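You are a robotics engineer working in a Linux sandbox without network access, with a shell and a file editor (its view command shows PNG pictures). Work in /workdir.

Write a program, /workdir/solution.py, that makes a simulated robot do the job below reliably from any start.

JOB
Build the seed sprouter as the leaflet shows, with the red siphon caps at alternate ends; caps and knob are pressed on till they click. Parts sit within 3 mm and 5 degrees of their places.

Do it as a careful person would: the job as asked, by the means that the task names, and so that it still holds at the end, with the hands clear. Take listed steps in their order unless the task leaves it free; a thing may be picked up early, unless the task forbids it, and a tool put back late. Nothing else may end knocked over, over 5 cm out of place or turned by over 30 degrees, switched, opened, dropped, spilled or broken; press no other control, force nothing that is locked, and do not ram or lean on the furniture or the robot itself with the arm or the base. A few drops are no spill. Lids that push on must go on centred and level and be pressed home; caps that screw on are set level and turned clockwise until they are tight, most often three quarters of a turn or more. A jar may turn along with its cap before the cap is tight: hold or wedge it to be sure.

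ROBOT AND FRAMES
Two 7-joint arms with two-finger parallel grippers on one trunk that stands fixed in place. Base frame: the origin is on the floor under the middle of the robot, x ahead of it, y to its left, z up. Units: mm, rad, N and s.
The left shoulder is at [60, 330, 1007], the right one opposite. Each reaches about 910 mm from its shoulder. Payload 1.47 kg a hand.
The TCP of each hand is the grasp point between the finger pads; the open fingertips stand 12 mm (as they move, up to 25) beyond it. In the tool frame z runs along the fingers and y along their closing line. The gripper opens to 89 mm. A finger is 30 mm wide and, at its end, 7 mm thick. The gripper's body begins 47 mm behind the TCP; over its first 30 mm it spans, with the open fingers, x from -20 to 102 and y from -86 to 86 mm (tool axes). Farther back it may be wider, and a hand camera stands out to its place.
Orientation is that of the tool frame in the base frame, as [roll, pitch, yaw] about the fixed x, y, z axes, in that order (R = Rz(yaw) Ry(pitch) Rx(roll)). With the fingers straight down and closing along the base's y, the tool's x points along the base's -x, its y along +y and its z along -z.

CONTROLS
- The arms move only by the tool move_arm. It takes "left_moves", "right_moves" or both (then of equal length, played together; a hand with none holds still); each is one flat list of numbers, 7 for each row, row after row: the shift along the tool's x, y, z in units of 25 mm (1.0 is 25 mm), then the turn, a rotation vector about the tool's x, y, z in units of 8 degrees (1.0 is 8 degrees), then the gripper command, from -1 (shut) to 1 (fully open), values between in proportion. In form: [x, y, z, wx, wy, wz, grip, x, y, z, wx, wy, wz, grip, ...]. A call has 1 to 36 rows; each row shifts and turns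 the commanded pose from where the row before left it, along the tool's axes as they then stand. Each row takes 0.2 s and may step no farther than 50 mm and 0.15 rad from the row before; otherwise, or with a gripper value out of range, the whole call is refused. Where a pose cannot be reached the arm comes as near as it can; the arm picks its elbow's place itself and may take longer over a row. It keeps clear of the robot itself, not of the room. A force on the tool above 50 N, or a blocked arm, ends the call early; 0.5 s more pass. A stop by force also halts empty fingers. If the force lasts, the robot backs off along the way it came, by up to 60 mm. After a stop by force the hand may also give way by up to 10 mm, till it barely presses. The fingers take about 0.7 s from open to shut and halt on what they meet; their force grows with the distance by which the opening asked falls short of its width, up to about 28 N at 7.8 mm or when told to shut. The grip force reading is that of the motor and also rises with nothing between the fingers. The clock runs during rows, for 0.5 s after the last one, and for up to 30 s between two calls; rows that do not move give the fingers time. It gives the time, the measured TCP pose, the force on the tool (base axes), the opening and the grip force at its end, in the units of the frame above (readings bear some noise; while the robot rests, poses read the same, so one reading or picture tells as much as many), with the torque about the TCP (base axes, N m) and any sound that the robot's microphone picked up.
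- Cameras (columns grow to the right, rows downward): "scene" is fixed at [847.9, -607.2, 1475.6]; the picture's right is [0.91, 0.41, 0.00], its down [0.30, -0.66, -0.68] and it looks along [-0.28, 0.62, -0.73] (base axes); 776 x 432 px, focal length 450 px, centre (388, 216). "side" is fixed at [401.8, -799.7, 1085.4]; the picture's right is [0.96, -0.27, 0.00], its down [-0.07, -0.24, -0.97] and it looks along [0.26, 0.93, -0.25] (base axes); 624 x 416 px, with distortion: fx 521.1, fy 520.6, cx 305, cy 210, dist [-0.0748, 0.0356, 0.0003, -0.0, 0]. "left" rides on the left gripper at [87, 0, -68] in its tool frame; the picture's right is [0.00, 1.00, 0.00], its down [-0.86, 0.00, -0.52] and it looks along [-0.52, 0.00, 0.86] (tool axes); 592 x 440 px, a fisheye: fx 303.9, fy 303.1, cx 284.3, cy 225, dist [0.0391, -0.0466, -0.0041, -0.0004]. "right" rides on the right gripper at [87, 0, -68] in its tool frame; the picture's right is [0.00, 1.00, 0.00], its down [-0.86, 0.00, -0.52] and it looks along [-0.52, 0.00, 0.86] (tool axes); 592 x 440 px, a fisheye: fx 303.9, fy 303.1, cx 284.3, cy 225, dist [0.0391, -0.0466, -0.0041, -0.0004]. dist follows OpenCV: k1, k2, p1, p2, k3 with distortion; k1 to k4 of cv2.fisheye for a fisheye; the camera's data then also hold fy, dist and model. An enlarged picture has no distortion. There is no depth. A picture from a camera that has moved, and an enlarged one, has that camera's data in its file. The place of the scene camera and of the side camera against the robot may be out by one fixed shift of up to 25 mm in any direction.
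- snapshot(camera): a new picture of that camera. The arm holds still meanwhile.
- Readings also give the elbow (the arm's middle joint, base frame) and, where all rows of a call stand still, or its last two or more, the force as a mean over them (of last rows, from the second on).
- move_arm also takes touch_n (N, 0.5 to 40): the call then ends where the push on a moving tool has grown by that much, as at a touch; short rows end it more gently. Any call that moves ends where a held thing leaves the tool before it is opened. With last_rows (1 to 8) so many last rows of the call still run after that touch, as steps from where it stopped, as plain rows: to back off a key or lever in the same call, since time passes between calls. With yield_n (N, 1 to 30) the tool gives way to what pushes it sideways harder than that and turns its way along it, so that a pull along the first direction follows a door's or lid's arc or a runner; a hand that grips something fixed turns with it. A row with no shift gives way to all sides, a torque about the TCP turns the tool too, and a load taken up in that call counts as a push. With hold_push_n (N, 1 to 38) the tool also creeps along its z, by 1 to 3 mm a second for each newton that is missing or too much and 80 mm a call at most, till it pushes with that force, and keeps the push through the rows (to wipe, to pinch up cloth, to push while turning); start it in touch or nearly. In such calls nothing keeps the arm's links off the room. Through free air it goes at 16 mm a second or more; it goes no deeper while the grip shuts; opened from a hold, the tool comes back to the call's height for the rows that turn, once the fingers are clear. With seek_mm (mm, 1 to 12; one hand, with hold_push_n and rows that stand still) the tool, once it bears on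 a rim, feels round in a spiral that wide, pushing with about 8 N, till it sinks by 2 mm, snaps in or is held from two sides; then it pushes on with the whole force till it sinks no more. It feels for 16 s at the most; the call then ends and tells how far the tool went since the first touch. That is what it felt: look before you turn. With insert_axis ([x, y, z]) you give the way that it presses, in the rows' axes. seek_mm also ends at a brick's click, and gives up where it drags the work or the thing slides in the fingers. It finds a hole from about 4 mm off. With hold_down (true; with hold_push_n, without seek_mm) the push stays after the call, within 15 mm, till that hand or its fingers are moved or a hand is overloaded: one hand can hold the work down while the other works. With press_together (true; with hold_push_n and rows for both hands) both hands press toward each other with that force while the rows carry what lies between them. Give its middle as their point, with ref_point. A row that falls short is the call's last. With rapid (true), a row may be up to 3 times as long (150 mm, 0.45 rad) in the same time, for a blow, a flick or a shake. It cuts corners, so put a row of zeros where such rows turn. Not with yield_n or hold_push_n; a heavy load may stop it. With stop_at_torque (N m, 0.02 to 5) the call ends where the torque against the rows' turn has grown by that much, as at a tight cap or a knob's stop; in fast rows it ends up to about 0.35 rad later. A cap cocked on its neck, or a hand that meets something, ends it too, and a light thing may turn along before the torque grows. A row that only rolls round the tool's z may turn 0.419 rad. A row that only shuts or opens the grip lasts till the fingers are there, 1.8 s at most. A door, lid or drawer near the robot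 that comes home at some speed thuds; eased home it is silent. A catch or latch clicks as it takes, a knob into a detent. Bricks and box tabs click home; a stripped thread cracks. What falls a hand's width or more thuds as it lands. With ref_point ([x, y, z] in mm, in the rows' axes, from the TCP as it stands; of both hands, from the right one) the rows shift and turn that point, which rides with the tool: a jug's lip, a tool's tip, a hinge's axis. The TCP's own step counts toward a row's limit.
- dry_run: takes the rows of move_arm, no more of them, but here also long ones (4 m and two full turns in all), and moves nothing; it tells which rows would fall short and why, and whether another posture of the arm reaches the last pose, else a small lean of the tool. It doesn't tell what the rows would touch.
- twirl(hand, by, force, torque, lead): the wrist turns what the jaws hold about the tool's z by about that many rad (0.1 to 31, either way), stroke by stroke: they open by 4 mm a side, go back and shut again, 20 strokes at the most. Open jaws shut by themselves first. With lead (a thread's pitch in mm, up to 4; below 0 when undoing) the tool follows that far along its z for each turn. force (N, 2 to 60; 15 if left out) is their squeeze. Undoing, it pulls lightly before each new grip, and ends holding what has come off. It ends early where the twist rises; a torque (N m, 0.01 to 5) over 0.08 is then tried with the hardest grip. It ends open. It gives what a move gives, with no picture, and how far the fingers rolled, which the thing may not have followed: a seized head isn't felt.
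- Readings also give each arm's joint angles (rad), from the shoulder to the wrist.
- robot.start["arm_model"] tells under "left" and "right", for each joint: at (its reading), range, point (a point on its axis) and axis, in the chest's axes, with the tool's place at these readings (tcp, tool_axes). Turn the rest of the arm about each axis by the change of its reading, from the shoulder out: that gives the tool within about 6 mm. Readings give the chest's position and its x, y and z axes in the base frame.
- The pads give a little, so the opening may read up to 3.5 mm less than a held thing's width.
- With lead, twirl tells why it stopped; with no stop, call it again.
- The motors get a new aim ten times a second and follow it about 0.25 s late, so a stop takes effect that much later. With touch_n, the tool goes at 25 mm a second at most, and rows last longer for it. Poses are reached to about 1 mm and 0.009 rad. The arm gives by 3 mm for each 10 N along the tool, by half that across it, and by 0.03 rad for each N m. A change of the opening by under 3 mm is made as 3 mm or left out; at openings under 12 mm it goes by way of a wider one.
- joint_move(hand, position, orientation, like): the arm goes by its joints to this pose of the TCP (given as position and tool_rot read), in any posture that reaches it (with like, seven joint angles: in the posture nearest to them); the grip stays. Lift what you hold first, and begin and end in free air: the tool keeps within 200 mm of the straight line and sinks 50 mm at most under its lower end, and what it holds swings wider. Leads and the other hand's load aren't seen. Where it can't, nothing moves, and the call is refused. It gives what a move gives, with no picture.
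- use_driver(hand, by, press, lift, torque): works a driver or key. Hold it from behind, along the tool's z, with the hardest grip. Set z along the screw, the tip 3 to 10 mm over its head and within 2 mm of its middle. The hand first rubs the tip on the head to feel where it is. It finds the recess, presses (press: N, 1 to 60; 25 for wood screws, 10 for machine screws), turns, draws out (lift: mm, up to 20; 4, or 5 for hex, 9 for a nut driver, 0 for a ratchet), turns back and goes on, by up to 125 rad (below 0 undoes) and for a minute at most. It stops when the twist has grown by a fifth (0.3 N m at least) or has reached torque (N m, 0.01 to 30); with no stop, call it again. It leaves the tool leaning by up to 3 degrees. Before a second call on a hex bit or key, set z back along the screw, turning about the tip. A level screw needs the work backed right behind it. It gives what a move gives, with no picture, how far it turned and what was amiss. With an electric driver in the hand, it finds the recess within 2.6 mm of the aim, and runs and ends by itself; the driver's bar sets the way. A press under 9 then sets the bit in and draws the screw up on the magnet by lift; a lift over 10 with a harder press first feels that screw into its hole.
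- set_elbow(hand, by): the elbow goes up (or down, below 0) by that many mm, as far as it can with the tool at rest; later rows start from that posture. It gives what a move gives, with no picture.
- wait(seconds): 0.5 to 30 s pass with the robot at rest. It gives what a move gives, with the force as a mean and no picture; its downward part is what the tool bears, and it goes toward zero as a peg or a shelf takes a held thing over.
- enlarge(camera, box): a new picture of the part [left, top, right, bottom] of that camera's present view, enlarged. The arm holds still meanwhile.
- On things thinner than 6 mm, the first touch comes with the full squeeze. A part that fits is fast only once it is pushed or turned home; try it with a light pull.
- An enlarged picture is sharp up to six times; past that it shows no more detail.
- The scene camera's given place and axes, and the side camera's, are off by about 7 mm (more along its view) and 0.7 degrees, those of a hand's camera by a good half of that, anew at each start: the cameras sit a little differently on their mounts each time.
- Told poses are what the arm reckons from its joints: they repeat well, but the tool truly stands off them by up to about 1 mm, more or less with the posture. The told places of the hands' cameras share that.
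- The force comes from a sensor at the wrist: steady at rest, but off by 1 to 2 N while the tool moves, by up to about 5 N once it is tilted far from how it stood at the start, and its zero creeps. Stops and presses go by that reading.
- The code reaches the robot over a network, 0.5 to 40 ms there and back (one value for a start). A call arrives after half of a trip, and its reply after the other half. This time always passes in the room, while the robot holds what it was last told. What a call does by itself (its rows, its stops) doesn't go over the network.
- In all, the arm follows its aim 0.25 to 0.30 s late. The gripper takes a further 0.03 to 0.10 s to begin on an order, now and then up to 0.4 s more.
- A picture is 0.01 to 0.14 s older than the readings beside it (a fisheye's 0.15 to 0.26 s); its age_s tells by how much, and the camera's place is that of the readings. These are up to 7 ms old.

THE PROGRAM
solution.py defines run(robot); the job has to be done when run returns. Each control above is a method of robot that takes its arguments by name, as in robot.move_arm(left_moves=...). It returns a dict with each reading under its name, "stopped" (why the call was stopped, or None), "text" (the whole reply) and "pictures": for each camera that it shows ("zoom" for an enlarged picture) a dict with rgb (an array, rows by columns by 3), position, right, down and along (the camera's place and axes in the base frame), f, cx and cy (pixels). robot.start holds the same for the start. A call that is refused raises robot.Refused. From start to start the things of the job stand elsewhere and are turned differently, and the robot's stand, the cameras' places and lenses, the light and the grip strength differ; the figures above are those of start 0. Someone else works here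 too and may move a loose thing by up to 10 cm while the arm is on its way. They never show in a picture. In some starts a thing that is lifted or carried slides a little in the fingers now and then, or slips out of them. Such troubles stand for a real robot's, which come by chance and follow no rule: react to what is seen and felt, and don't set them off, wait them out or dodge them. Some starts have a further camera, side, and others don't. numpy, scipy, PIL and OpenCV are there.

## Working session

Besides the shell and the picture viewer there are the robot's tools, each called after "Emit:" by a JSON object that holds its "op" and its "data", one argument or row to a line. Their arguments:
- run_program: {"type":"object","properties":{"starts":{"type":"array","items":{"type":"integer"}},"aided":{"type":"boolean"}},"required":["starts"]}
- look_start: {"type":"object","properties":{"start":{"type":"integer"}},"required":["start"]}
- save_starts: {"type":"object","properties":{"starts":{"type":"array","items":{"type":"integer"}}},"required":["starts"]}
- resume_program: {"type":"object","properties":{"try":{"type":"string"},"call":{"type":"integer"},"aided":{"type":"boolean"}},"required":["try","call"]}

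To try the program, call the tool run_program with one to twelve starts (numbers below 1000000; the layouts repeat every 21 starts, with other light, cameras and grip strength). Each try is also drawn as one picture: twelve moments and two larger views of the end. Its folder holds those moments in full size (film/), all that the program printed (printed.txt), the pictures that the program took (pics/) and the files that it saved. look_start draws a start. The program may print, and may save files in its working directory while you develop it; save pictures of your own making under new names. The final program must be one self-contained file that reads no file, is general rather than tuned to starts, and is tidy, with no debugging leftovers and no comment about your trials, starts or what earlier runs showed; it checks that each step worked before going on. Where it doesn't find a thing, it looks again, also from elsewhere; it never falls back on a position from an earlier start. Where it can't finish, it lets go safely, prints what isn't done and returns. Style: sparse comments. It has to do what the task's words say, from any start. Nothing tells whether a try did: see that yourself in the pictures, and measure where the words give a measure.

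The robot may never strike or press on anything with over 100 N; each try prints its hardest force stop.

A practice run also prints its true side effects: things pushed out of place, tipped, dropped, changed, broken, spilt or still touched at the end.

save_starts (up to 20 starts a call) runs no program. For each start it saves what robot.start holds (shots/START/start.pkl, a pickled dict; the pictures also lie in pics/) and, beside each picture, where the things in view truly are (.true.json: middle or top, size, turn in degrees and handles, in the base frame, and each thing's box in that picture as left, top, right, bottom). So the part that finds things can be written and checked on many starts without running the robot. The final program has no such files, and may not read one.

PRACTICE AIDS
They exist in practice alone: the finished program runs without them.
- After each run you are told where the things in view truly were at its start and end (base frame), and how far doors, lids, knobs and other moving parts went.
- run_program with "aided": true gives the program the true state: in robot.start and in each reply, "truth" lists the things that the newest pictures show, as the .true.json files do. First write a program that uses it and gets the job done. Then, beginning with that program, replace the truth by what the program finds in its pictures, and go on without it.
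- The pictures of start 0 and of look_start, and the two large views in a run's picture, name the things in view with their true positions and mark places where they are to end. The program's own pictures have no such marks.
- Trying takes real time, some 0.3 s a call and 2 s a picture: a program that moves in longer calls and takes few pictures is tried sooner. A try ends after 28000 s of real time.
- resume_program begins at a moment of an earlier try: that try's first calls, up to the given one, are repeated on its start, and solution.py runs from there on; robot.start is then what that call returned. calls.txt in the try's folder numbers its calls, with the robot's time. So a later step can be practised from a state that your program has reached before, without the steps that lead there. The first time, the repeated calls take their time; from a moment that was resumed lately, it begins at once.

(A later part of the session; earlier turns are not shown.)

Emit:
{"op": "run_program", "data": {
  "starts": [1,3,4,5,6,7],
  "aided": true
}}

```text
start 1: the program ran to its end; ended at 552 s after 356 calls; force stops 0; side effects: none; picture: runs/008_start1/film.png
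truly, at the start (base frame, mm): drip basin middle [729.0, 70.0, 776.0], turned -90.0 degrees; seed tray middle [740.0, 238.0, 775.0], turned -90.0 degrees; divider middle [734.0, -200.0, 768.0], turned -90.0 degrees; seed tray middle [582.0, 208.0, 775.0], turned -172.0 degrees; divider middle [734.0, -245.0, 768.0], turned -90.0 degrees; seed tray middle [778.0, 415.0, 775.0], turned -79.0 degrees; divider middle [734.0, -290.0, 768.0], turned -90.0 degrees; water tank middle [583.0, 379.0, 775.0], turned -169.0 degrees; sprouter lid middle [717.0, -83.0, 765.0], turned -165.0 degrees; siphon cap middle [576.0, -72.0, 764.0], turned 83.0 degrees; siphon cap middle [579.0, -128.0, 764.0], turned 98.0 degrees; siphon cap middle [557.0, -204.0, 764.0], turned -93.0 degrees; lid knob middle [635.0, -255.0, 767.0], turned 87.0 degrees; sprouter board middle [674.0, 70.0, 752.0], turned -90.0 degrees
truly, at the end (base frame, mm): drip basin middle [591.0, 50.0, 776.0], turned -90.0 degrees; seed tray middle [591.0, 49.0, 843.0], turned -90.0 degrees; divider middle [592.0, 49.0, 809.0], turned -90.0 degrees; seed tray middle [591.0, 49.0, 810.0], turned 90.0 degrees; divider middle [591.0, 48.0, 842.0], turned -90.0 degrees; seed tray middle [591.0, 48.0, 876.0], turned 90.0 degrees; divider middle [591.0, 48.0, 875.0], turned -90.0 degrees; water tank middle [591.0, 48.0, 909.0], turned 90.0 degrees; sprouter lid middle [683.0, -48.0, 766.0], turned -138.0 degrees; siphon cap middle [591.0, 93.0, 805.0], turned 69.0 degrees; siphon cap middle [591.0, 5.0, 838.0], turned 158.0 degrees; siphon cap middle [591.0, 92.0, 871.0], turned -18.0 degrees; lid knob middle [635.0, -255.0, 767.0], turned 87.0 degrees; door lever middle [389.0, 722.0, 1021.0], turned to -0.0 degrees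 (shut 0.0, open 40.0)
truly, parts that move: door lever turns from 0 (shut) to 40 (open) degrees: -0 at the start, -0 to -0 on the way, -0 at the end
trouble: the right hand was stopped on its way
trouble: the lid is not where it was seen
trouble: the lid is not where it was seen
trouble: the lid is not where it was seen
Not done: the lid is not where it was seen
calls 356 pictures 104 cpu 35

start 3: the program ran to its end; ended at 554 s after 367 calls; force stops 0; side effects: none; picture: runs/008_start3/film.png
truly, at the start (base frame, mm): drip basin middle [728.0, 133.0, 776.0], turned -90.0 degrees; seed tray middle [739.0, 301.0, 775.0], turned -90.0 degrees; divider middle [732.0, -137.0, 768.0], turned -90.0 degrees; seed tray middle [570.0, 292.0, 775.0], turned 94.0 degrees; divider middle [732.0, -182.0, 768.0], turned -90.0 degrees; seed tray middle [740.0, 463.0, 775.0], turned -90.0 degrees; divider middle [732.0, -227.0, 768.0], turned -90.0 degrees; water tank middle [605.0, 531.0, 775.0], turned 64.0 degrees; sprouter lid middle [736.0, -24.0, 765.0], turned 100.0 degrees; siphon cap middle [548.0, 0.0, 764.0], turned -150.0 degrees; siphon cap middle [527.0, -44.0, 764.0], turned -123.0 degrees; siphon cap middle [645.0, -127.0, 764.0], turned 18.0 degrees; lid knob middle [556.0, -165.0, 767.0], turned -175.0 degrees; sprouter board middle [673.0, 133.0, 752.0], turned -90.0 degrees
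truly, at the end (base frame, mm): drip basin middle [583.0, 117.0, 776.0], turned -92.0 degrees; seed tray middle [584.0, 115.0, 843.0], turned -92.0 degrees; divider middle [584.0, 116.0, 809.0], turned -92.0 degrees; seed tray middle [583.0, 116.0, 810.0], turned 88.0 degrees; divider middle [583.0, 115.0, 842.0], turned -91.0 degrees; seed tray middle [585.0, 115.0, 876.0], turned 88.0 degrees; divider middle [585.0, 115.0, 875.0], turned -91.0 degrees; water tank middle [585.0, 114.0, 909.0], turned 88.0 degrees; sprouter lid middle [586.0, 113.0, 931.0], turned 88.0 degrees; siphon cap middle [585.0, 160.0, 805.0], turned -166.0 degrees; siphon cap middle [583.0, 71.0, 838.0], turned -170.0 degrees; siphon cap middle [586.0, 159.0, 871.0], turned -29.0 degrees; lid knob middle [586.0, 113.0, 942.0], turned -177.0 degrees; door lever middle [389.0, 772.0, 1021.0], turned to -0.0 degrees (shut 0.0, open 40.0)
truly, parts that move: door lever turns from 0 (shut) to 40 (open) degrees: -0 at the start, -0 to -0 on the way, -0 at the end
trouble: the seed tray is not where it was seen
calls 367 pictures 97 cpu 33

start 4: the program ran to its end; ended at 528 s after 354 calls; force stops 0; side effects: none; picture: runs/008_start4/film.png
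truly, at the start (base frame, mm): drip basin middle [729.0, 170.0, 776.0], turned -90.0 degrees; seed tray middle [756.0, 416.0, 775.0], turned 180.0 degrees; divider middle [734.0, -100.0, 768.0], turned -90.0 degrees; seed tray middle [571.0, 281.0, 775.0], turned -97.0 degrees; divider middle [734.0, -145.0, 768.0], turned -90.0 degrees; seed tray middle [776.0, 588.0, 773.0], turned 12.0 degrees; divider middle [734.0, -190.0, 768.0], turned -90.0 degrees; water tank middle [601.0, 584.0, 774.0], turned -61.0 degrees; sprouter lid middle [700.0, 6.0, 765.0], turned 76.0 degrees; siphon cap middle [530.0, 94.0, 764.0], turned 103.0 degrees; siphon cap middle [559.0, -11.0, 764.0], turned -67.0 degrees; siphon cap middle [552.0, -56.0, 764.0], turned 149.0 degrees; lid knob middle [651.0, -156.0, 767.0], turned 31.0 degrees; sprouter board middle [674.0, 170.0, 752.0], turned -90.0 degrees
truly, at the end (base frame, mm): drip basin middle [582.0, 102.0, 776.0], turned -91.0 degrees; seed tray middle [583.0, 103.0, 843.0], turned 89.0 degrees; divider middle [582.0, 103.0, 809.0], turned -91.0 degrees; seed tray middle [583.0, 103.0, 810.0], turned -91.0 degrees; divider middle [583.0, 103.0, 842.0], turned -91.0 degrees; seed tray middle [583.0, 102.0, 876.0], turned -91.0 degrees; divider middle [583.0, 102.0, 875.0], turned -91.0 degrees; water tank middle [583.0, 102.0, 909.0], turned -91.0 degrees; sprouter lid middle [582.0, 103.0, 931.0], turned 89.0 degrees; siphon cap middle [582.0, 58.0, 871.0], turned 57.0 degrees; siphon cap middle [582.0, 59.0, 805.0], turned -82.0 degrees; siphon cap middle [584.0, 147.0, 838.0], turned 105.0 degrees; lid knob middle [582.0, 103.0, 942.0], turned 45.0 degrees; checked napkin middle [720.0, -342.0, 761.0], its own corners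 [[727.0, -297.0, 741.0], [617.0, -320.0, 742.0], [745.0, -350.0, 780.0], [809.0, -396.0, 741.0]], 27% lying open
truly, parts that move: door lever turns from 0 (shut) to 40 (open) degrees: -0 at the start, -0 to -0 on the way, -0 at the end
calls 354 pictures 92 cpu 23

start 5: the program ran to its end; ended at 536 s after 362 calls; force stops 0; side effects: none; picture: runs/008_start5/film.png
truly, at the start (base frame, mm): drip basin middle [729.0, 70.0, 776.0], turned -90.0 degrees; seed tray middle [740.0, 238.0, 775.0], turned -90.0 degrees; divider middle [734.0, -200.0, 768.0], turned -90.0 degrees; seed tray middle [610.0, 238.0, 775.0], turned -90.0 degrees; divider middle [734.0, -245.0, 768.0], turned -90.0 degrees; seed tray middle [745.0, 470.0, 775.0], turned 78.0 degrees; divider middle [734.0, -290.0, 768.0], turned -90.0 degrees; water tank middle [610.0, 400.0, 775.0], turned -90.0 degrees; sprouter lid middle [751.0, -96.0, 765.0], turned 56.0 degrees; siphon cap middle [551.0, -31.0, 764.0], turned -126.0 degrees; siphon cap middle [529.0, -73.0, 764.0], turned -130.0 degrees; siphon cap middle [542.0, -201.0, 764.0], turned -154.0 degrees; lid knob middle [642.0, -172.0, 767.0], turned -106.0 degrees; sprouter board middle [674.0, 70.0, 752.0], turned -90.0 degrees
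truly, at the end (base frame, mm): drip basin middle [613.0, 50.0, 776.0], turned -60.0 degrees; seed tray middle [614.0, 49.0, 843.0], turned 120.0 degrees; divider middle [613.0, 50.0, 809.0], turned -60.0 degrees; seed tray middle [614.0, 49.0, 810.0], turned -60.0 degrees; divider middle [614.0, 49.0, 842.0], turned -60.0 degrees; seed tray middle [613.0, 49.0, 876.0], turned -60.0 degrees; divider middle [613.0, 49.0, 875.0], turned -60.0 degrees; water tank middle [613.0, 48.0, 909.0], turned -60.0 degrees; sprouter lid middle [612.0, 48.0, 931.0], turned 120.0 degrees; siphon cap middle [636.0, 11.0, 805.0], turned -50.0 degrees; siphon cap middle [592.0, 87.0, 838.0], turned -146.0 degrees; siphon cap middle [635.0, 11.0, 871.0], turned 116.0 degrees; lid knob middle [612.0, 48.0, 942.0], turned -122.0 degrees; door lever middle [389.0, 722.0, 1021.0], turned to -0.0 degrees (shut 0.0, open 40.0)
truly, parts that move: door lever turns from 0 (shut) to 40 (open) degrees: -0 at the start, -0 to -0 on the way, -0 at the end
calls 362 pictures 91 cpu 26

start 6: the program ran to its end; ended at 101 s after 60 calls; force stops 0; side effects: none; picture: runs/008_start6/film.png
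truly, at the start (base frame, mm): drip basin middle [729.0, 220.0, 776.0], turned -90.0 degrees; seed tray middle [740.0, 388.0, 775.0], turned -90.0 degrees; divider middle [734.0, -50.0, 768.0], turned -90.0 degrees; seed tray middle [571.0, 330.0, 775.0], turned 91.0 degrees; divider middle [734.0, -95.0, 768.0], turned -90.0 degrees; seed tray middle [781.0, 590.0, 775.0], turned 127.0 degrees; divider middle [734.0, -140.0, 768.0], turned -90.0 degrees; water tank middle [603.0, 637.0, 773.0], turned -1.0 degrees; sprouter lid middle [734.0, 52.0, 765.0], turned -90.0 degrees; siphon cap middle [576.0, 93.0, 764.0], turned -127.0 degrees; siphon cap middle [647.0, 70.0, 764.0], turned 32.0 degrees; siphon cap middle [603.0, 8.0, 764.0], turned -22.0 degrees; lid knob middle [656.0, -71.0, 767.0], turned -91.0 degrees; sprouter board middle [674.0, 220.0, 752.0], turned -90.0 degrees
truly, at the end (base frame, mm): drip basin middle [729.0, 220.0, 776.0], turned -90.0 degrees; seed tray middle [740.0, 388.0, 775.0], turned -90.0 degrees; divider middle [734.0, -50.0, 768.0], turned -90.0 degrees; seed tray middle [571.0, 330.0, 775.0], turned 91.0 degrees; divider middle [734.0, -95.0, 768.0], turned -90.0 degrees; seed tray middle [781.0, 590.0, 775.0], turned 127.0 degrees; divider middle [734.0, -140.0, 768.0], turned -90.0 degrees; water tank middle [604.0, 644.0, 771.0], turned 0.0 degrees; sprouter lid middle [734.0, 52.0, 765.0], turned -90.0 degrees; siphon cap middle [599.0, -79.0, 764.0], turned -127.0 degrees; siphon cap middle [647.0, 70.0, 764.0], turned 32.0 degrees; siphon cap middle [548.0, -80.0, 764.0], turned -22.0 degrees; lid knob middle [656.0, -71.0, 767.0], turned -91.0 degrees; checked napkin middle [720.0, -292.0, 761.0], its own corners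 [[727.0, -247.0, 741.0], [617.0, -270.0, 742.0], [745.0, -300.0, 780.0], [809.0, -346.0, 741.0]], 27% lying open; sprouter board middle [674.0, 220.0, 752.0], turned -90.0 degrees
truly, parts that move: door lever turns from 0 (shut) to 40 (open) degrees: -0 at the start, -0 to -0 on the way, -0 at the end
on.py", line 1260, in run
    job.build()
    ~~~~~~~~~^^
  File "solution.py", line 1247, in build
    self.set_up_basin() if shape is BASIN else self.add(shape)
    ~~~~~~~~~~~~~~~~~^^
  File "solution.py", line 1215, in set_up_basin
    self.put_down(self.take(part, places), places)
                  ~~~~~~~~~^^^^^^^^^^^^^^
  File "solution.py", line 1077, in take
    plan = scene.plan(part, targets, self.arms)[1]
           ~~~~~~~~~~^^^^^^^^^^^^^^^^^^^^^^^^^^
  File "solution.py", line 833, in plan
    cost += min(costs)
            ~~~^^^^^^^
ValueError: min() iterable argument is empty

calls 60 pictures 20 cpu 15

start 7: the program ran to its end; ended at 535 s after 355 calls; force stops 0; side effects: none; picture: runs/008_start7/film.png
truly, at the start (base frame, mm): drip basin middle [727.0, 213.0, 776.0], turned -90.0 degrees; seed tray middle [738.0, 381.0, 775.0], turned -90.0 degrees; divider middle [732.0, -57.0, 768.0], turned -90.0 degrees; seed tray middle [588.0, 297.0, 775.0], turned 84.0 degrees; divider middle [732.0, -102.0, 768.0], turned -90.0 degrees; seed tray middle [788.0, 524.0, 775.0], turned 6.0 degrees; divider middle [732.0, -147.0, 768.0], turned -90.0 degrees; water tank middle [606.0, 636.0, 773.0], turned 37.0 degrees; sprouter lid middle [732.0, 45.0, 765.0], turned -90.0 degrees; siphon cap middle [546.0, 144.0, 764.0], turned 80.0 degrees; siphon cap middle [641.0, 102.0, 764.0], turned 100.0 degrees; siphon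 cap middle [567.0, 4.0, 764.0], turned 178.0 degrees; lid knob middle [616.0, -183.0, 767.0], turned -67.0 degrees; sprouter board middle [672.0, 213.0, 752.0], turned -90.0 degrees; checked napkin middle [720.0, -292.0, 761.0], its own corners [[727.0, -247.0, 741.0], [617.0, -270.0, 742.0], [745.0, -300.0, 780.0], [809.0, -346.0, 741.0]], 27% lying open
truly, at the end (base frame, mm): drip basin middle [580.0, -37.0, 776.0], turned -90.0 degrees; seed tray middle [581.0, -36.0, 843.0], turned -90.0 degrees; divider middle [581.0, -37.0, 809.0], turned -90.0 degrees; seed tray middle [581.0, -37.0, 810.0], turned 90.0 degrees; divider middle [582.0, -36.0, 842.0], turned -90.0 degrees; seed tray middle [581.0, -36.0, 876.0], turned 90.0 degrees; divider middle [582.0, -36.0, 875.0], turned -90.0 degrees; water tank middle [582.0, -37.0, 909.0], turned -90.0 degrees; sprouter lid middle [583.0, -38.0, 931.0], turned -90.0 degrees; siphon cap middle [581.0, 8.0, 871.0], turned 20.0 degrees; siphon cap middle [581.0, -80.0, 838.0], turned -50.0 degrees; siphon cap middle [581.0, 7.0, 805.0], turned -137.0 degrees; lid knob middle [583.0, -38.0, 942.0], turned 22.0 degrees; sprouter board middle [672.0, 213.0, 752.0], turned -90.0 degrees
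truly, parts that move: door lever turns from 0 (shut) to 40 (open) degrees: -0 at the start, -0 to -0 on the way, -0 at the end
calls 355 pictures 92 cpu 24
```

```bash
cd /workdir/dev; wc -l *.py; cat build.sh; cat a_geom.py b_shapes.py
```

```text
   86 a_geom.py
  132 b_shapes.py
   40 base0.py
  169 c_vision.py
   72 collect.py
  165 d_survey.py
  190 e_arm.py
  184 f_plan.py
  339 g_job.py
   11 mont.py
   51 t.py
   65 tracer.py
 1504 total
#!/bin/bash
# build.sh [final]
cd /workdir
if [ "$1" = final ]; then cat dev/[a-h]_*.py | grep -v '#dbg$' > solution.py; else cat dev/[a-h]_*.py dev/tracer.py > solution.py; fi
python3 -m py_compile solution.py && wc solution.py
"""Builds the seed sprouter: basin, three trays with cap and divider, tank, lid and knob."""
import copy
import itertools
from collections import Counter

import cv2
import numpy as np
from scipy.spatial.transform import Rotation

UP = np.array([0.0, 0.0, 1.0])
TURN = 2 * np.pi


def unit(v):
    return v / np.maximum(np.linalg.norm(v, axis=-1, keepdims=True), 1e-12)


def rot(v):
    return Rotation.from_rotvec(np.asarray(v, float)).as_matrix()


def rotvec(R):
    return Rotation.from_matrix(R[:3, :3]).as_rotvec()


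def pose(p=(0, 0, 0), R=None):
    T = np.eye(4)
    T[:3, 3] = p
    if R is not None:
        T[:3, :3] = R
    return T


def flat(x, y, z, yaw=0.0):
    return pose((x, y, z), rot(UP * yaw))


def inv(T):
    return pose(-T[:3, :3].T @ T[:3, 3], T[:3, :3].T)


def apply(T, P):
    return np.asarray(P, float) @ T[:3, :3].T + T[:3, 3]


def nudge(d):
    return pose(d[:3], rot(d[3:]))


def offset(A, B):
    """The shift and turn from A to B, in A's axes."""
    D = inv(A) @ B
    return np.r_[D[:3, 3], rotvec(D)]


def shifted(T, v):
    return pose(T[:3, 3] + v, T[:3, :3])


def raised(T, h):
    return shifted(T, UP * h)


def at_height(T, z):
    return raised(T, z - T[2, 3])


def yaw_of(T):
    return np.arctan2(T[1, 0] - T[0, 1], T[0, 0] + T[1, 1])


def tilt_of(T):
    return np.degrees(np.arccos(np.clip(T[2, 2], -1, 1)))


def wrap(a, period=TURN):
    return (a + period / 2) % period - period / 2


def hand_down(yaw, lean=0.0):
    """Tool axes with the fingers down; a positive lean raises the camera's side (degrees)."""
    return rot(UP * np.radians(yaw)) @ np.diag([-1.0, 1.0, -1.0]) @ rot((0, np.radians(lean), 0))


class Trouble(Exception):
    """A step did not go as planned."""


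# Parts. Each has its origin in the middle of its underside, z up; a tray's post is at its +x end.

def outline(a, b, r, arcs, along_x, along_y):
    """Corner points of a rounded rectangle with half sizes a and b, anticlockwise."""
    centres = np.array([(1, 1), (-1, 1), (-1, -1), (1, -1), (1, 1)]) * (a - r, b - r)
    points = []
    for k in range(4):
        turns = (k + np.arange(arcs + 1) / max(arcs, 1)) * np.pi / 2
        arc = r * np.c_[np.cos(turns), np.sin(turns)]
        steps = along_y if k % 2 else along_x
        points += list(centres[k] + arc[:-1])
        points += [centres[k] + (centres[k + 1] - centres[k]) * i / steps + arc[-1] for i in range(steps)]
    return np.array(points)


def lofted(rings, arcs, along_x=0, along_y=0):
    """Edges of the surface through the rings (a, b, r, z, kind), listed from the bottom up and inward.

    An edge is (start, end, normal of one face, normal of the other, sharp, within the outline).
    """
    V = np.array([np.c_[p, np.full(len(p), z)] for a, b, r, z, _ in rings
                  for p in [outline(a, b, r, arcs, along_x, along_y)]])
    W = np.roll(V, -1, axis=1)
    N = unit(np.cross(W[:-1] - V[:-1], V[1:] - V[:-1]))
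    ends = np.broadcast_to(UP, V[:1].shape)
    N = np.concatenate([-ends, N, ends])
    edges = []
    for i, (*_, kind) in enumerate(rings):
        for j in range(V.shape[1]):
            if kind != "hidden":
                edges.append((V[i, j], W[i, j], N[i, j], N[i + 1, j], kind != "smooth", kind == "inner"))
            if i and kind != "inner" and "hidden" != kind and N[i, j] @ N[i, j - 1] < 0.9999:
                count = int(np.ceil(np.linalg.norm(V[i, j] - V[i - 1, j]) / 7))
                cuts = np.linspace(V[i - 1, j], V[i, j], count + 1)
                edges += [(p, q, N[i, j - 1], N[i, j], arcs == 0, False) for p, q in zip(cuts, cuts[1:])]
    return edges


def turned(profile, arcs):
    return lofted([(r, r, r, z, kind) for r, z, kind in profile], arcs)


def container(foot, height):
    return lofted([(68, 48, 8, foot, "sharp"), (68, 48, 8, height, "sharp"),
                   (66.3, 46.3, 6.3, height, "inner"), (65, 45, 5, height - 1.3, "inner"),
                   (65, 45, 5, foot + 2, "hidden")], 3, 10, 7)


def lid_edges():
    edges = lofted([(68, 48, 8, 5, "sharp"), (68, 48, 8, 8, "sharp")], 3, 10, 7)
    for x in (-52, -46, -40, -34, 34, 40, 46, 52):
        for side in (-1, 1):
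            for y in (-15, -5, 5):
                p = np.array([x + side * 1.0, y, 8.0])
                edges.append((p, p + (0, 10, 0), UP, np.array([-side * 0.01, 0, -1.0]), True, False))
    return edges


def finger_edges():
    """The outline of the open fingers in the tool frame, as the hand's camera sees it."""
    lines = [((15, 52.1, 8), (15, 52.1, -7), (0, 1, 0), (1, 0, 0)),
             ((13.8, 47.2, 11.7), (13.8, 51, 11.7), (0, 0, 1), (1, 0, 0)),
             ((10, 44.6, 10.8), (-10, 44.6, 10.8), (0, 0, 1), (0, -1, 0)),
             ((-14.6, 44.6, 6), (-14.6, 44.6, -22), (-1, 0, 0), (0, -1, 0))]
    edges = []
    for mirror in ((1, 1, 1), (1, -1, 1)):
        for a, b, n1, n2 in np.array(lines, float) * mirror:
            cuts = np.linspace(a, b, 6)
            edges += [(p, q, n1, n2, True, False) for p, q in zip(cuts, cuts[1:])]
    return edges


class Shape:
    """A kind of part. A grip is (x, y, height of the fingertips, tool's yaw, room along the pads)."""

    def __init__(self, name, colour, half, height, edges, grips=(), width=3.0, symmetry=2):
        self.name, self.colour, self.height = name, colour, height
        self.half = np.array([*half, height / 2])
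        self.middle = UP * height / 2
        self.start, self.end, self.n1, self.n2, self.sharp, self.inner = map(np.array, zip(*edges))
        self.grips, self.width = grips, width
        self.turns = [flat(0, 0, 0, TURN * k / symmetry) for k in range(symmetry)]
        self.round = symmetry > 2

    def box(self, T, margin=0.0):
        return T @ pose(self.middle), self.half + margin

    def corners(self, T):
        return apply(T, self.middle + self.half * list(itertools.product((-1, 1), repeat=3)))


def wall_grips(z, places):
    ends = [(x, 0, z, yaw, 0) for x in (-66.5, 66.5) for yaw in (90, 270)]
    return ends + [(x, y, z, yaw, 0) for x in places for y in (-46.5, 46.5) for yaw in (0, 180)]


BASIN = Shape("drip basin", "white", (68, 48), 40, container(0, 40), wall_grips(22, (0,)))
TRAY = Shape("seed tray", "green", (68, 48), 38, container(5, 38), wall_grips(21, (-30, 30)), symmetry=1)
TANK = Shape("water tank", "blue", (68, 48), 38, container(5, 38), wall_grips(21, (0,)))
LID = Shape("lid", "white", (68, 48), 8, lid_edges(), [(0, 0, 9.5, yaw, 8) for yaw in range(0, 180, 30)], 8)
DIVIDER = Shape("divider", "white", (1.5, 44.5), 24,
                lofted([(1.5, 44.5, 0, 0, "sharp"), (1.5, 44.5, 0, 24, "sharp")], 0, 3, 10),
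                [(0, y, 10.5, 90, 0) for y in (0, -18, 18)])
CAP = Shape("siphon cap", "red", (8, 8), 16, turned([(8, 0, "sharp"), (8, 14, "sharp"), (6, 16, "sharp")], 3),
            [(0, 0, 3, 0, 6)], 16, 24)
KNOB = Shape("knob", "green", (13, 13), 22,
             turned([(10.5, 0, "sharp"), (13, 12, "smooth"), (12.8, 19.5, "smooth"), (8, 21.7, "smooth")], 8),
             [(0, 0, 4, 0, 4)], 26, 24)
FINGERS = Shape("fingers", "black", (15, 52), 24, finger_edges())
BOARD = Shape("board", "wood", (150, 410), 16,
              lofted([(150, 410, 6, 0, "sharp"), (150, 410, 6, 16, "sharp")], 1, 12, 32))
CONTAINERS = (BASIN, TRAY, TANK)
POST = np.array([44.0, 0.0, 17.3])
FOOT, FLOOR, PIN_TOP = 5.0, 7.4, 19.0


def tip_reach(gap):
    """How far the fingertips stand beyond the TCP."""
    return np.interp(gap, (25, 45, 65, 80, 89), (25.2, 23.9, 20.5, 16, 12))


def hand_boxes(T, gap):
    """Boxes round what the hand's own camera sees of it."""
    tip = tip_reach(gap)
    parts = [((0, 0, -80), (34, 90, 35))]
    for side in (-1, 1):
        parts += [((0, side * (gap / 2 + 4.2), tip - 21), (15.5, 3.8, 21.5)),
                  ((0, side * (gap / 2 + 7), tip - 29), (12, 6.5, 21.5)),
                  ((0, side * (gap / 2 + 28), tip - 62), (13, 28, 22))]
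    return [(T @ pose(centre), np.array(half, float)) for centre, half in parts]
```

```bash
cd /workdir/dev; cat c_vision.py d_survey.py
```

```text
# Pictures and the fitting of shapes to their edges.

def ramp(x, low, high):
    return np.clip((x - low) / (high - low), 0, 1)


def likeness(rgb, colour):
    """How well colours match a named one, from 0 to 1."""
    r, g, b = np.moveaxis(np.log(np.maximum(rgb, 0) + 8.0), -1, 0)
    if colour == "green":
        return ramp(np.minimum(g - r, g - b), 0.06, 0.2)
    if colour == "blue":
        return ramp(np.minimum(b - r - 0.15, b - g), 0.05, 0.2)
    if colour == "red":
        return ramp(r - np.maximum(g, b), 0.55, 0.85)
    if colour == "wood":
        return ramp(r - b, 0.25, 0.4) * ramp(r - g, 0.0, 0.08) * ramp(r - g, 0.6, 0.45) * ramp(g - b, 0.05, 0.15)
    if colour == "black":
        return ramp(np.maximum(np.maximum(r, g), b), 4.2, 3.9)
    spread = np.maximum(np.maximum(r, g), b) - np.minimum(np.minimum(r, g), b)
    return ramp(spread, 0.36, 0.2) * ramp(g, 3.7, 4.1)


def camera_pose(picture):
    axes = np.array([picture["right"], picture["down"], picture["along"]], float).T
    return pose(picture["position"], Rotation.from_matrix(axes).as_matrix())


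class View:
    """A picture with the pose of its camera (in the base frame, or in the tool's for a held thing)."""

    def __init__(self, picture, camera, hand=(), balance=1.0):
        self.picture, self.camera, self.hand = picture, camera, hand
        self.rgb = (picture["rgb"] * balance).astype(np.float32)
        self.eye = camera[:3, 3]
        self.blurs = {}

    def project(self, P):
        c = self.picture
        x, y, z = np.moveaxis((np.asarray(P, float) - self.eye) @ self.camera[:3, :3], -1, 0)
        if c.get("model") == "fisheye":
            r = np.hypot(x, y) + 1e-9
            t = np.minimum(np.arctan2(r, z), 1.3)
            scale = t * np.polyval([*c["dist"][::-1], 1], t * t) / r
        else:
            scale = 1 / np.maximum(z, 1e-3)
        return np.stack([c["cx"] - 0.5 + c["f"] * x * scale, c["cy"] - 0.5 + c.get("fy", c["f"]) * y * scale], -1)

    def shows(self, uv, border=2):
        h, w = self.rgb.shape[:2]
        return (uv > border).all(-1) & (uv < (w - 1 - border, h - 1 - border)).all(-1)

    def sample(self, uv, blur=0.0):
        blur = round(2 * blur) / 2
        if blur not in self.blurs:
            self.blurs[blur] = cv2.GaussianBlur(self.rgb, (0, 0), blur) if blur else self.rgb
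        uv = np.clip(uv, -9, 9999).astype(np.float32)
        return cv2.remap(self.blurs[blur], uv[..., 0], uv[..., 1], cv2.INTER_LINEAR, borderMode=cv2.BORDER_REPLICATE)

    def hidden(self, P, boxes):
        """Whether one of the boxes (pose, half sizes) stands between the camera and each point."""
        out = np.zeros(P.shape[:-1], bool)
        for T, half in boxes:
            eye = apply(inv(T), self.eye)
            ray = apply(inv(T), P) - eye
            ray = np.where(np.abs(ray) < 1e-9, 1e-9, ray)
            a, b = (-half - eye) / ray, (half - eye) / ray
            enter, leave = np.minimum(a, b).max(-1), np.maximum(a, b).min(-1)
            out |= (enter < leave) & (enter < 1) & (leave > 0)
        return out


def edge_clues(view, shape, T, reach, boxes):
    """Seeks steps in colour within reach (mm) of each visible edge.

    Gives how each edge moves with the pose, the steps' offsets (both in mm across the line of
    sight), the steps' weights, the size of a pixel, and which edges were used.
    """
    local = (shape.start + shape.end) / 2
    sight = unit(apply(inv(T), view.eye) - local)
    facing1, facing2 = (shape.n1 * sight).sum(1) > 0, (shape.n2 * sight).sum(1) > 0
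    contour = facing1 != facing2
    P = apply(T, local)
    a, b = view.project(apply(T, shape.start)), view.project(apply(T, shape.end))
    used = (contour | (facing1 & shape.sharp)) & view.shows(a) & view.shows(b) & (np.linalg.norm(b - a, axis=1) > 0.7)
    used &= ~view.hidden(P, [*boxes, *view.hand])
    if reach > 7:
        used &= contour & ~shape.inner
    index = np.flatnonzero(used)
    if not len(index):
        return np.zeros((0, 6)), np.zeros((0, 4)), np.zeros((0, 4)), np.zeros(0), index
    local, P, a, b = local[index], P[index], a[index], b[index]
    outer = (contour & ~shape.inner)[index]
    across = unit(b - a)[:, ::-1] * (1, -1)
    centre = view.project(P)
    grad = np.stack([((view.project(P + 0.1 * e) - centre) * across).sum(1) * 10 for e in T[:3, :3].T], 1)
    n1, n2 = shape.n1[index], shape.n2[index]
    outward = np.where(contour[index, None], n1 + n2, (n1 - n2) * np.where(n1[:, 2:] < n2[:, 2:], 1, -1))
    sign = np.where((grad * outward).sum(1) < 0, -1, 1)[:, None]
    pixel = 1 / np.linalg.norm(grad, axis=1)
    across, grad = across * sign, grad * sign * pixel[:, None]
    step = max(reach / np.median(pixel), 4.0) / 20
    blur = max(0.5, 0.7 * step)
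    margin = int(np.ceil(2.0 * max(step, 1.0) / step))
    offsets = np.arange(-20 - margin, 21 + margin) * step
    spots = a[:, None] + (b - a)[:, None] * np.linspace(0.1, 0.9, 7)[:, None]
    uv = spots[:, :, None] + across[:, None, None] * offsets[:, None]
    profile = view.sample(uv.reshape(-1, len(offsets), 2), blur).reshape(len(index), 7, -1, 3).mean(1)
    half = max(1, int(round(0.8 / step)))
    mid = np.arange(margin, margin + 41)
    slope = profile[:, mid + half] - profile[:, mid - half]
    change = np.linalg.norm(slope, axis=2)
    contrast = change / (np.linalg.norm(profile[:, mid], axis=2) + 40)
    match = likeness(profile, shape.colour)
    inside, outside = match[:, mid - margin], match[:, mid + margin]
    if shape.round:
        deeper = offsets[mid] - shape.half[0] / 10 / pixel[:, None]
        deeper = view.sample(centre[:, None] + across[:, None] * deeper[..., None], blur)
        inside = np.maximum(inside, likeness(deeper, shape.colour))
    lit_from_above = np.where(slope.sum(2) < 0, 1.0, 0.4)
    gate = np.where(outer[:, None], inside * (1 - outside * (0.85 if reach > 7 else 0.6)),
                    np.minimum(inside, outside) * lit_from_above)
    low, top, high = change[:, :-2], change[:, 1:-1], change[:, 2:]
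    peak = (top > low) & (top >= high)
    shift = np.where(peak, 0.5 * (low - high) / np.minimum(low - 2 * top + high, -1e-6), 0)
    weight = peak * (gate * contrast ** 2 / (contrast ** 2 + 0.06 ** 2))[:, 1:-1]
    where = (offsets[mid[1:-1]] + shift * step) * pixel[:, None]
    best = np.argsort(-weight, axis=1)[:, :4]
    where, weight = np.take_along_axis(where, best, 1), np.take_along_axis(weight, best, 1)
    return np.c_[grad, np.cross(local, grad)], where, weight, pixel, index


def spread(shift, height, tilt, turn):
    """Confidence in a pose from its uncertainties in mm and degrees, as an inverse covariance."""
    return np.diag(1 / np.r_[shift, shift, height, np.radians([tilt, tilt, turn])] ** 2)


class Fit:
    """The pose at which a shape's edges best match those in the views, starting from a guess."""

    def __init__(self, views, shape, guess, trust, reaches, boxes=(), start=None, tries=60):
        random = np.random.default_rng(0)
        self.pose = guess if start is None else start
        for stage, reach in enumerate(reaches, 1):
            clues = [edge_clues(view, shape, self.pose, reach, boxes) for view in views]
            J, where, weight, pixel, self.edges = map(np.concatenate, zip(*clues))
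            before = offset(guess, self.pose)
            room = np.linalg.inv(J.T @ J / max(len(J), 1) * (4 / reach) ** 2 + trust)
            d = random.standard_normal((1 if stage == len(reaches) else tries, 6)) @ np.linalg.cholesky(room).T
            d *= np.linspace(0, 1.2, len(d))[:, None]
            for share in (0.25, 0.18, 0.13, 0.1, 0.08, 0.08):
                sigma = np.maximum(share * reach, 0.6 * pixel)
                miss = where - (d @ J.T)[..., None]
                odds = weight * np.exp(-0.5 * (miss / sigma[:, None]) ** 2)
                total = odds.sum(2)
                miss = (odds * miss).sum(2) / (total + 1e-9)
                support = total / (total + 0.15)
                w = support / (1.5 * sigma) ** 2
                info = J.T @ (J * w[..., None])
                pull = (w * miss) @ J - (before + d) @ trust
                d = d + np.linalg.solve(info + trust, pull[..., None])[..., 0]
            merit = np.log1p(odds.max(2) / 0.15).sum(1) - ((before + d) @ trust * (before + d)).sum(1)
            best = np.argmax(merit)
            self.pose = self.pose @ nudge(d[best])
        self.count = len(self.edges)
        self.info, self.miss, self.support, self.merit = info[best], miss[best], support[best], merit[best]
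        self.score = self.support.sum() / max(self.count, 1)


# Finding the parts in pictures taken from above.

CELL = 2.0
GRID = np.dstack(np.meshgrid(np.arange(430, 961, CELL), np.arange(-640, 900, CELL), indexing="ij"))


def plan_views(views, z, boxes, stride=1):
    """The pictures laid out on the plane at height z, and how far each can be trusted there."""
    grid = GRID[::stride, ::stride]
    P = np.dstack([grid, np.full(grid.shape[:2], z)]).astype(np.float32)
    for view in views:
        coarse = P[::3, ::3]
        sight = unit(coarse - view.eye)
        seen = (sight @ view.camera[:3, 2] > 0.58) & ~view.hidden(coarse, [*boxes, *view.hand])
        trust = cv2.resize(seen * np.clip(-sight[..., 2], 0, 1) ** 4, P.shape[1::-1])
        uv = view.project(P)
        yield view.sample(uv), trust * view.shows(uv)


def colour_map(views, colour, z, boxes=(), stride=1):
    total = weight = 0
    for rgb, trust in plan_views(views, z, boxes, stride):
        total, weight = total + likeness(rgb, colour) * trust, weight + trust
    return (total / (weight + 1e-3)).astype(np.float32)


def footprint(T, half, margin=0.0):
    return (np.abs((GRID - T[:2, 3]) @ rot(UP * yaw_of(T))[:2, :2]) < np.add(half[:2], margin)).all(-1)


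def match_rectangle(image, half, border, yaws, cell=CELL, penalty=0.6):
    """For each cell, how well a filled rectangle with an empty border fits there, and at which turn."""
    n = int((np.hypot(*half) + border) / cell) + 2
    xy = np.dstack(np.mgrid[-n:n + 1, -n:n + 1]) * cell
    scores = []
    for yaw in yaws:
        outside = (np.abs(xy @ rot(UP * yaw)[:2, :2]) - half).max(-1)
        inner, ring = outside < 0, (outside > border / 3) & (outside < border)
        kernel = inner / inner.sum() - penalty * ring / ring.sum()
        scores.append(cv2.filter2D(image, -1, kernel.astype(np.float32), borderType=cv2.BORDER_CONSTANT))
    return np.max(scores, 0), np.asarray(yaws)[np.argmax(scores, 0)]


def rectangles(image, half, border, z, count, least, stride=2, penalty=0.6):
    image = image.copy()
    found = []
    for _ in range(count):
        score, yaw = match_rectangle(image[::stride, ::stride], half, border, np.radians(np.arange(0, 180, 5)),
                                     CELL * stride, penalty)
        for T in found:
            score[footprint(T, half, min(half) + 4)[::stride, ::stride]] = 0
        cell = np.unravel_index(np.argmax(score), score.shape)
        if score[cell] < least:
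            break
        found.append(flat(*GRID[::stride, ::stride][cell], z, yaw[cell]))
        image[footprint(found[-1], half, 4)] = 0
    return found


def find_board(views):
    """The pose of the board's underside, with x across it and away from the robot."""
    best = (-1, None)
    for z in np.arange(690, 830, 10):
        wood = colour_map(views, "wood", z, stride=3)
        score, yaw = match_rectangle(wood, BOARD.half[:2], 24, np.radians(np.arange(-8, 9, 2)), 3 * CELL, 1.0)
        cell = np.unravel_index(np.argmax(score), score.shape)
        if score[cell] > best[0]:
            best = score[cell], flat(*GRID[::3, ::3][cell], z - BOARD.height, yaw[cell])
    fit = Fit(views, BOARD, best[1], spread(15, 15, 0.05, 2), (20, 12, 8, 8))
    if fit.score < 0.25:
        raise Trouble("the board is not in sight")
    return flat(*fit.pose[:3, 3], yaw_of(fit.pose))


def fit_container(views, shape, guess, boxes=()):
    """Fits a basin, tray, tank or lid that may be leaning off the board's edge."""
    trust = spread(15, 8, 10, 12)
    starts = [guess @ pose(shape.middle) @ pose(R=rot(np.radians(lean))) @ pose(-shape.middle)
              for lean in ((0, 0, 0), (12, 0, 0), (-12, 0, 0), (0, 12, 0), (0, -12, 0))]
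    fits = [Fit(views, shape, guess, trust, (14, 9, 6, 4, 3), boxes, start, 20) for start in starts]
    return max(fits, key=lambda fit: fit.merit)


def find_stack(views, shape, last):
    """The pose of the stack's top part, near where it last stood and turned about the same way."""
    z = last[2, 3]
    image = colour_map(views, shape.colour, z + 0.8 * shape.height) * footprint(last, shape.half, 130)
    guesses = [last, *rectangles(image, shape.half[:2], 16, z, 2, 0.2)]
    fit = max((Fit(views, shape, T, spread(12, 1.5, 0.5, 8), (14, 9, 6, 4, 3)) for T in guesses), key=lambda fit: fit.score)
    note("find_stack", fit.score, fit.pose[:3, 3])  #dbg
    if fit.score < 0.25:
        raise Trouble("the sprouter is not in sight")
    return flat(*fit.pose[:2, 3], z, yaw_of(last) + wrap(yaw_of(fit.pose) - yaw_of(last), np.pi))


def blobs(views, shape, z, boxes, free):
    """Places where something of a small part's colour and size shows, the best first."""
    found = []
    size = np.pi * shape.half[0] ** 2 / CELL ** 2
    for rgb, trust in plan_views(views, z, boxes):
        mask = (likeness(rgb, shape.colour) > 0.5) & (trust > 0.15)
        count, _, stats, centres = cv2.connectedComponentsWithStats(mask.astype(np.uint8))
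        for (*_, area), (column, row) in zip(stats[1:], centres[1:]):
            cell = int(round(row)), int(round(column))
            if 0.15 * size < area < 3.5 * size and free[cell]:
                found.append((min(area / size, 1) * trust[cell], GRID[cell]))
    places = []
    for _, xy in sorted(found, key=lambda item: -item[0]):
        if all(np.linalg.norm(xy - other) > 1.7 * shape.half[0] for other in places):
            places.append(xy)
    return [flat(*xy, z - shape.height / 2) for xy in places]


def find_parts(views, board, wanted, stack):
    """Rough poses of loose parts, as {shape: [pose, ...]} with the likeliest first."""
    z = board[2, 3] + BOARD.height
    boxes = [stack] if stack else []
    behind = footprint(board @ pose((BOARD.half[0] + 115, 0, 0)), (100, 200))
    free = ~behind & ~footprint(*stack, 6) if stack else ~behind
    on_board = footprint(board, BOARD.half, -3)
    found = {shape: [] for shape in (BASIN, TRAY, TANK, LID, DIVIDER, CAP, KNOB)}

    def keep(shape, fits, least):
        for fit in sorted(fits, key=lambda fit: -fit.score):
            apart = all(np.linalg.norm(fit.pose[:2, 3] - T[:2, 3]) > 12 for T in found[shape])
            if fit.score > least and apart and len(found[shape]) < wanted[shape] + 3 * (shape.half[0] < 20):
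                found[shape].append(fit.pose)

    for shape in (TRAY, TANK):
        image = colour_map(views, shape.colour, z + 22, boxes) * free
        guesses = rectangles(image, shape.half[:2], 16, z, wanted[shape], 0.4)
        keep(shape, [fit_container(views, shape, T, boxes) for T in guesses], 0.2)
    guesses = rectangles(colour_map(views, "white", z + 12, boxes) * free * on_board, LID.half[:2], 16, z, 3, 0.3)
    pairs = [(fit_container(views, BASIN, T, boxes), fit_container(views, LID, T, boxes)) for T in guesses]
    keep(BASIN, [basin for basin, lid in pairs if basin.score > lid.score], 0.3)
    keep(LID, [lid for basin, lid in pairs if basin.score <= lid.score], 0.3)
    for shape in (BASIN, TRAY, TANK, LID):
        for T in found[shape]:
            free &= ~footprint(T, shape.half, 5)
            boxes.append(shape.box(T, 4))
    if wanted[DIVIDER]:
        image = colour_map(views, "white", z + DIVIDER.height, boxes) * free * footprint(board, BOARD.half, -25)
        guesses = rectangles(image, (2.5, 44), 14, z, wanted[DIVIDER] + 1, 0.15, 1, 0.8)
        keep(DIVIDER, [Fit(views, DIVIDER, T, spread(6, 2, 2, 5), (6, 4, 3), boxes) for T in guesses], 0.25)
    for shape in (CAP, KNOB):
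        guesses = blobs(views, shape, z + 4, boxes, free) if wanted[shape] else []
        keep(shape, [Fit(views, shape, T, spread(8, 10, 1, 1), (10, 8, 4, 3), boxes) for T in guesses], 0.1)
    return found


def post_end(view, T):
    """How much more the tray's +x end looks like the post than the other end: a bright top, dark beside it."""
    turns = np.linspace(0, TURN, 16, endpoint=False)
    circle = np.c_[np.cos(turns), np.sin(turns), 0 * turns]
    spots = np.array([(x, y, 0) for x in np.arange(-2, 2.1, 0.5) for y in np.arange(-2, 2.1, 0.5)])
    marks = []
    for end in (1, -1):
        centres = POST * (end, 1, 1) + spots[:, None]
        top, *rings = (np.log(view.sample(view.project(apply(T, centres + r * circle)), 0.5)[..., 1] + 8)
                       for r in (1.8, 3.6, 4.2, 4.8))
        drop = top - np.min(rings, 0)
        marks.append(np.median(np.minimum(drop[:, :8], drop[:, 8:]), 1).max())
    return marks[0] - marks[1]
```

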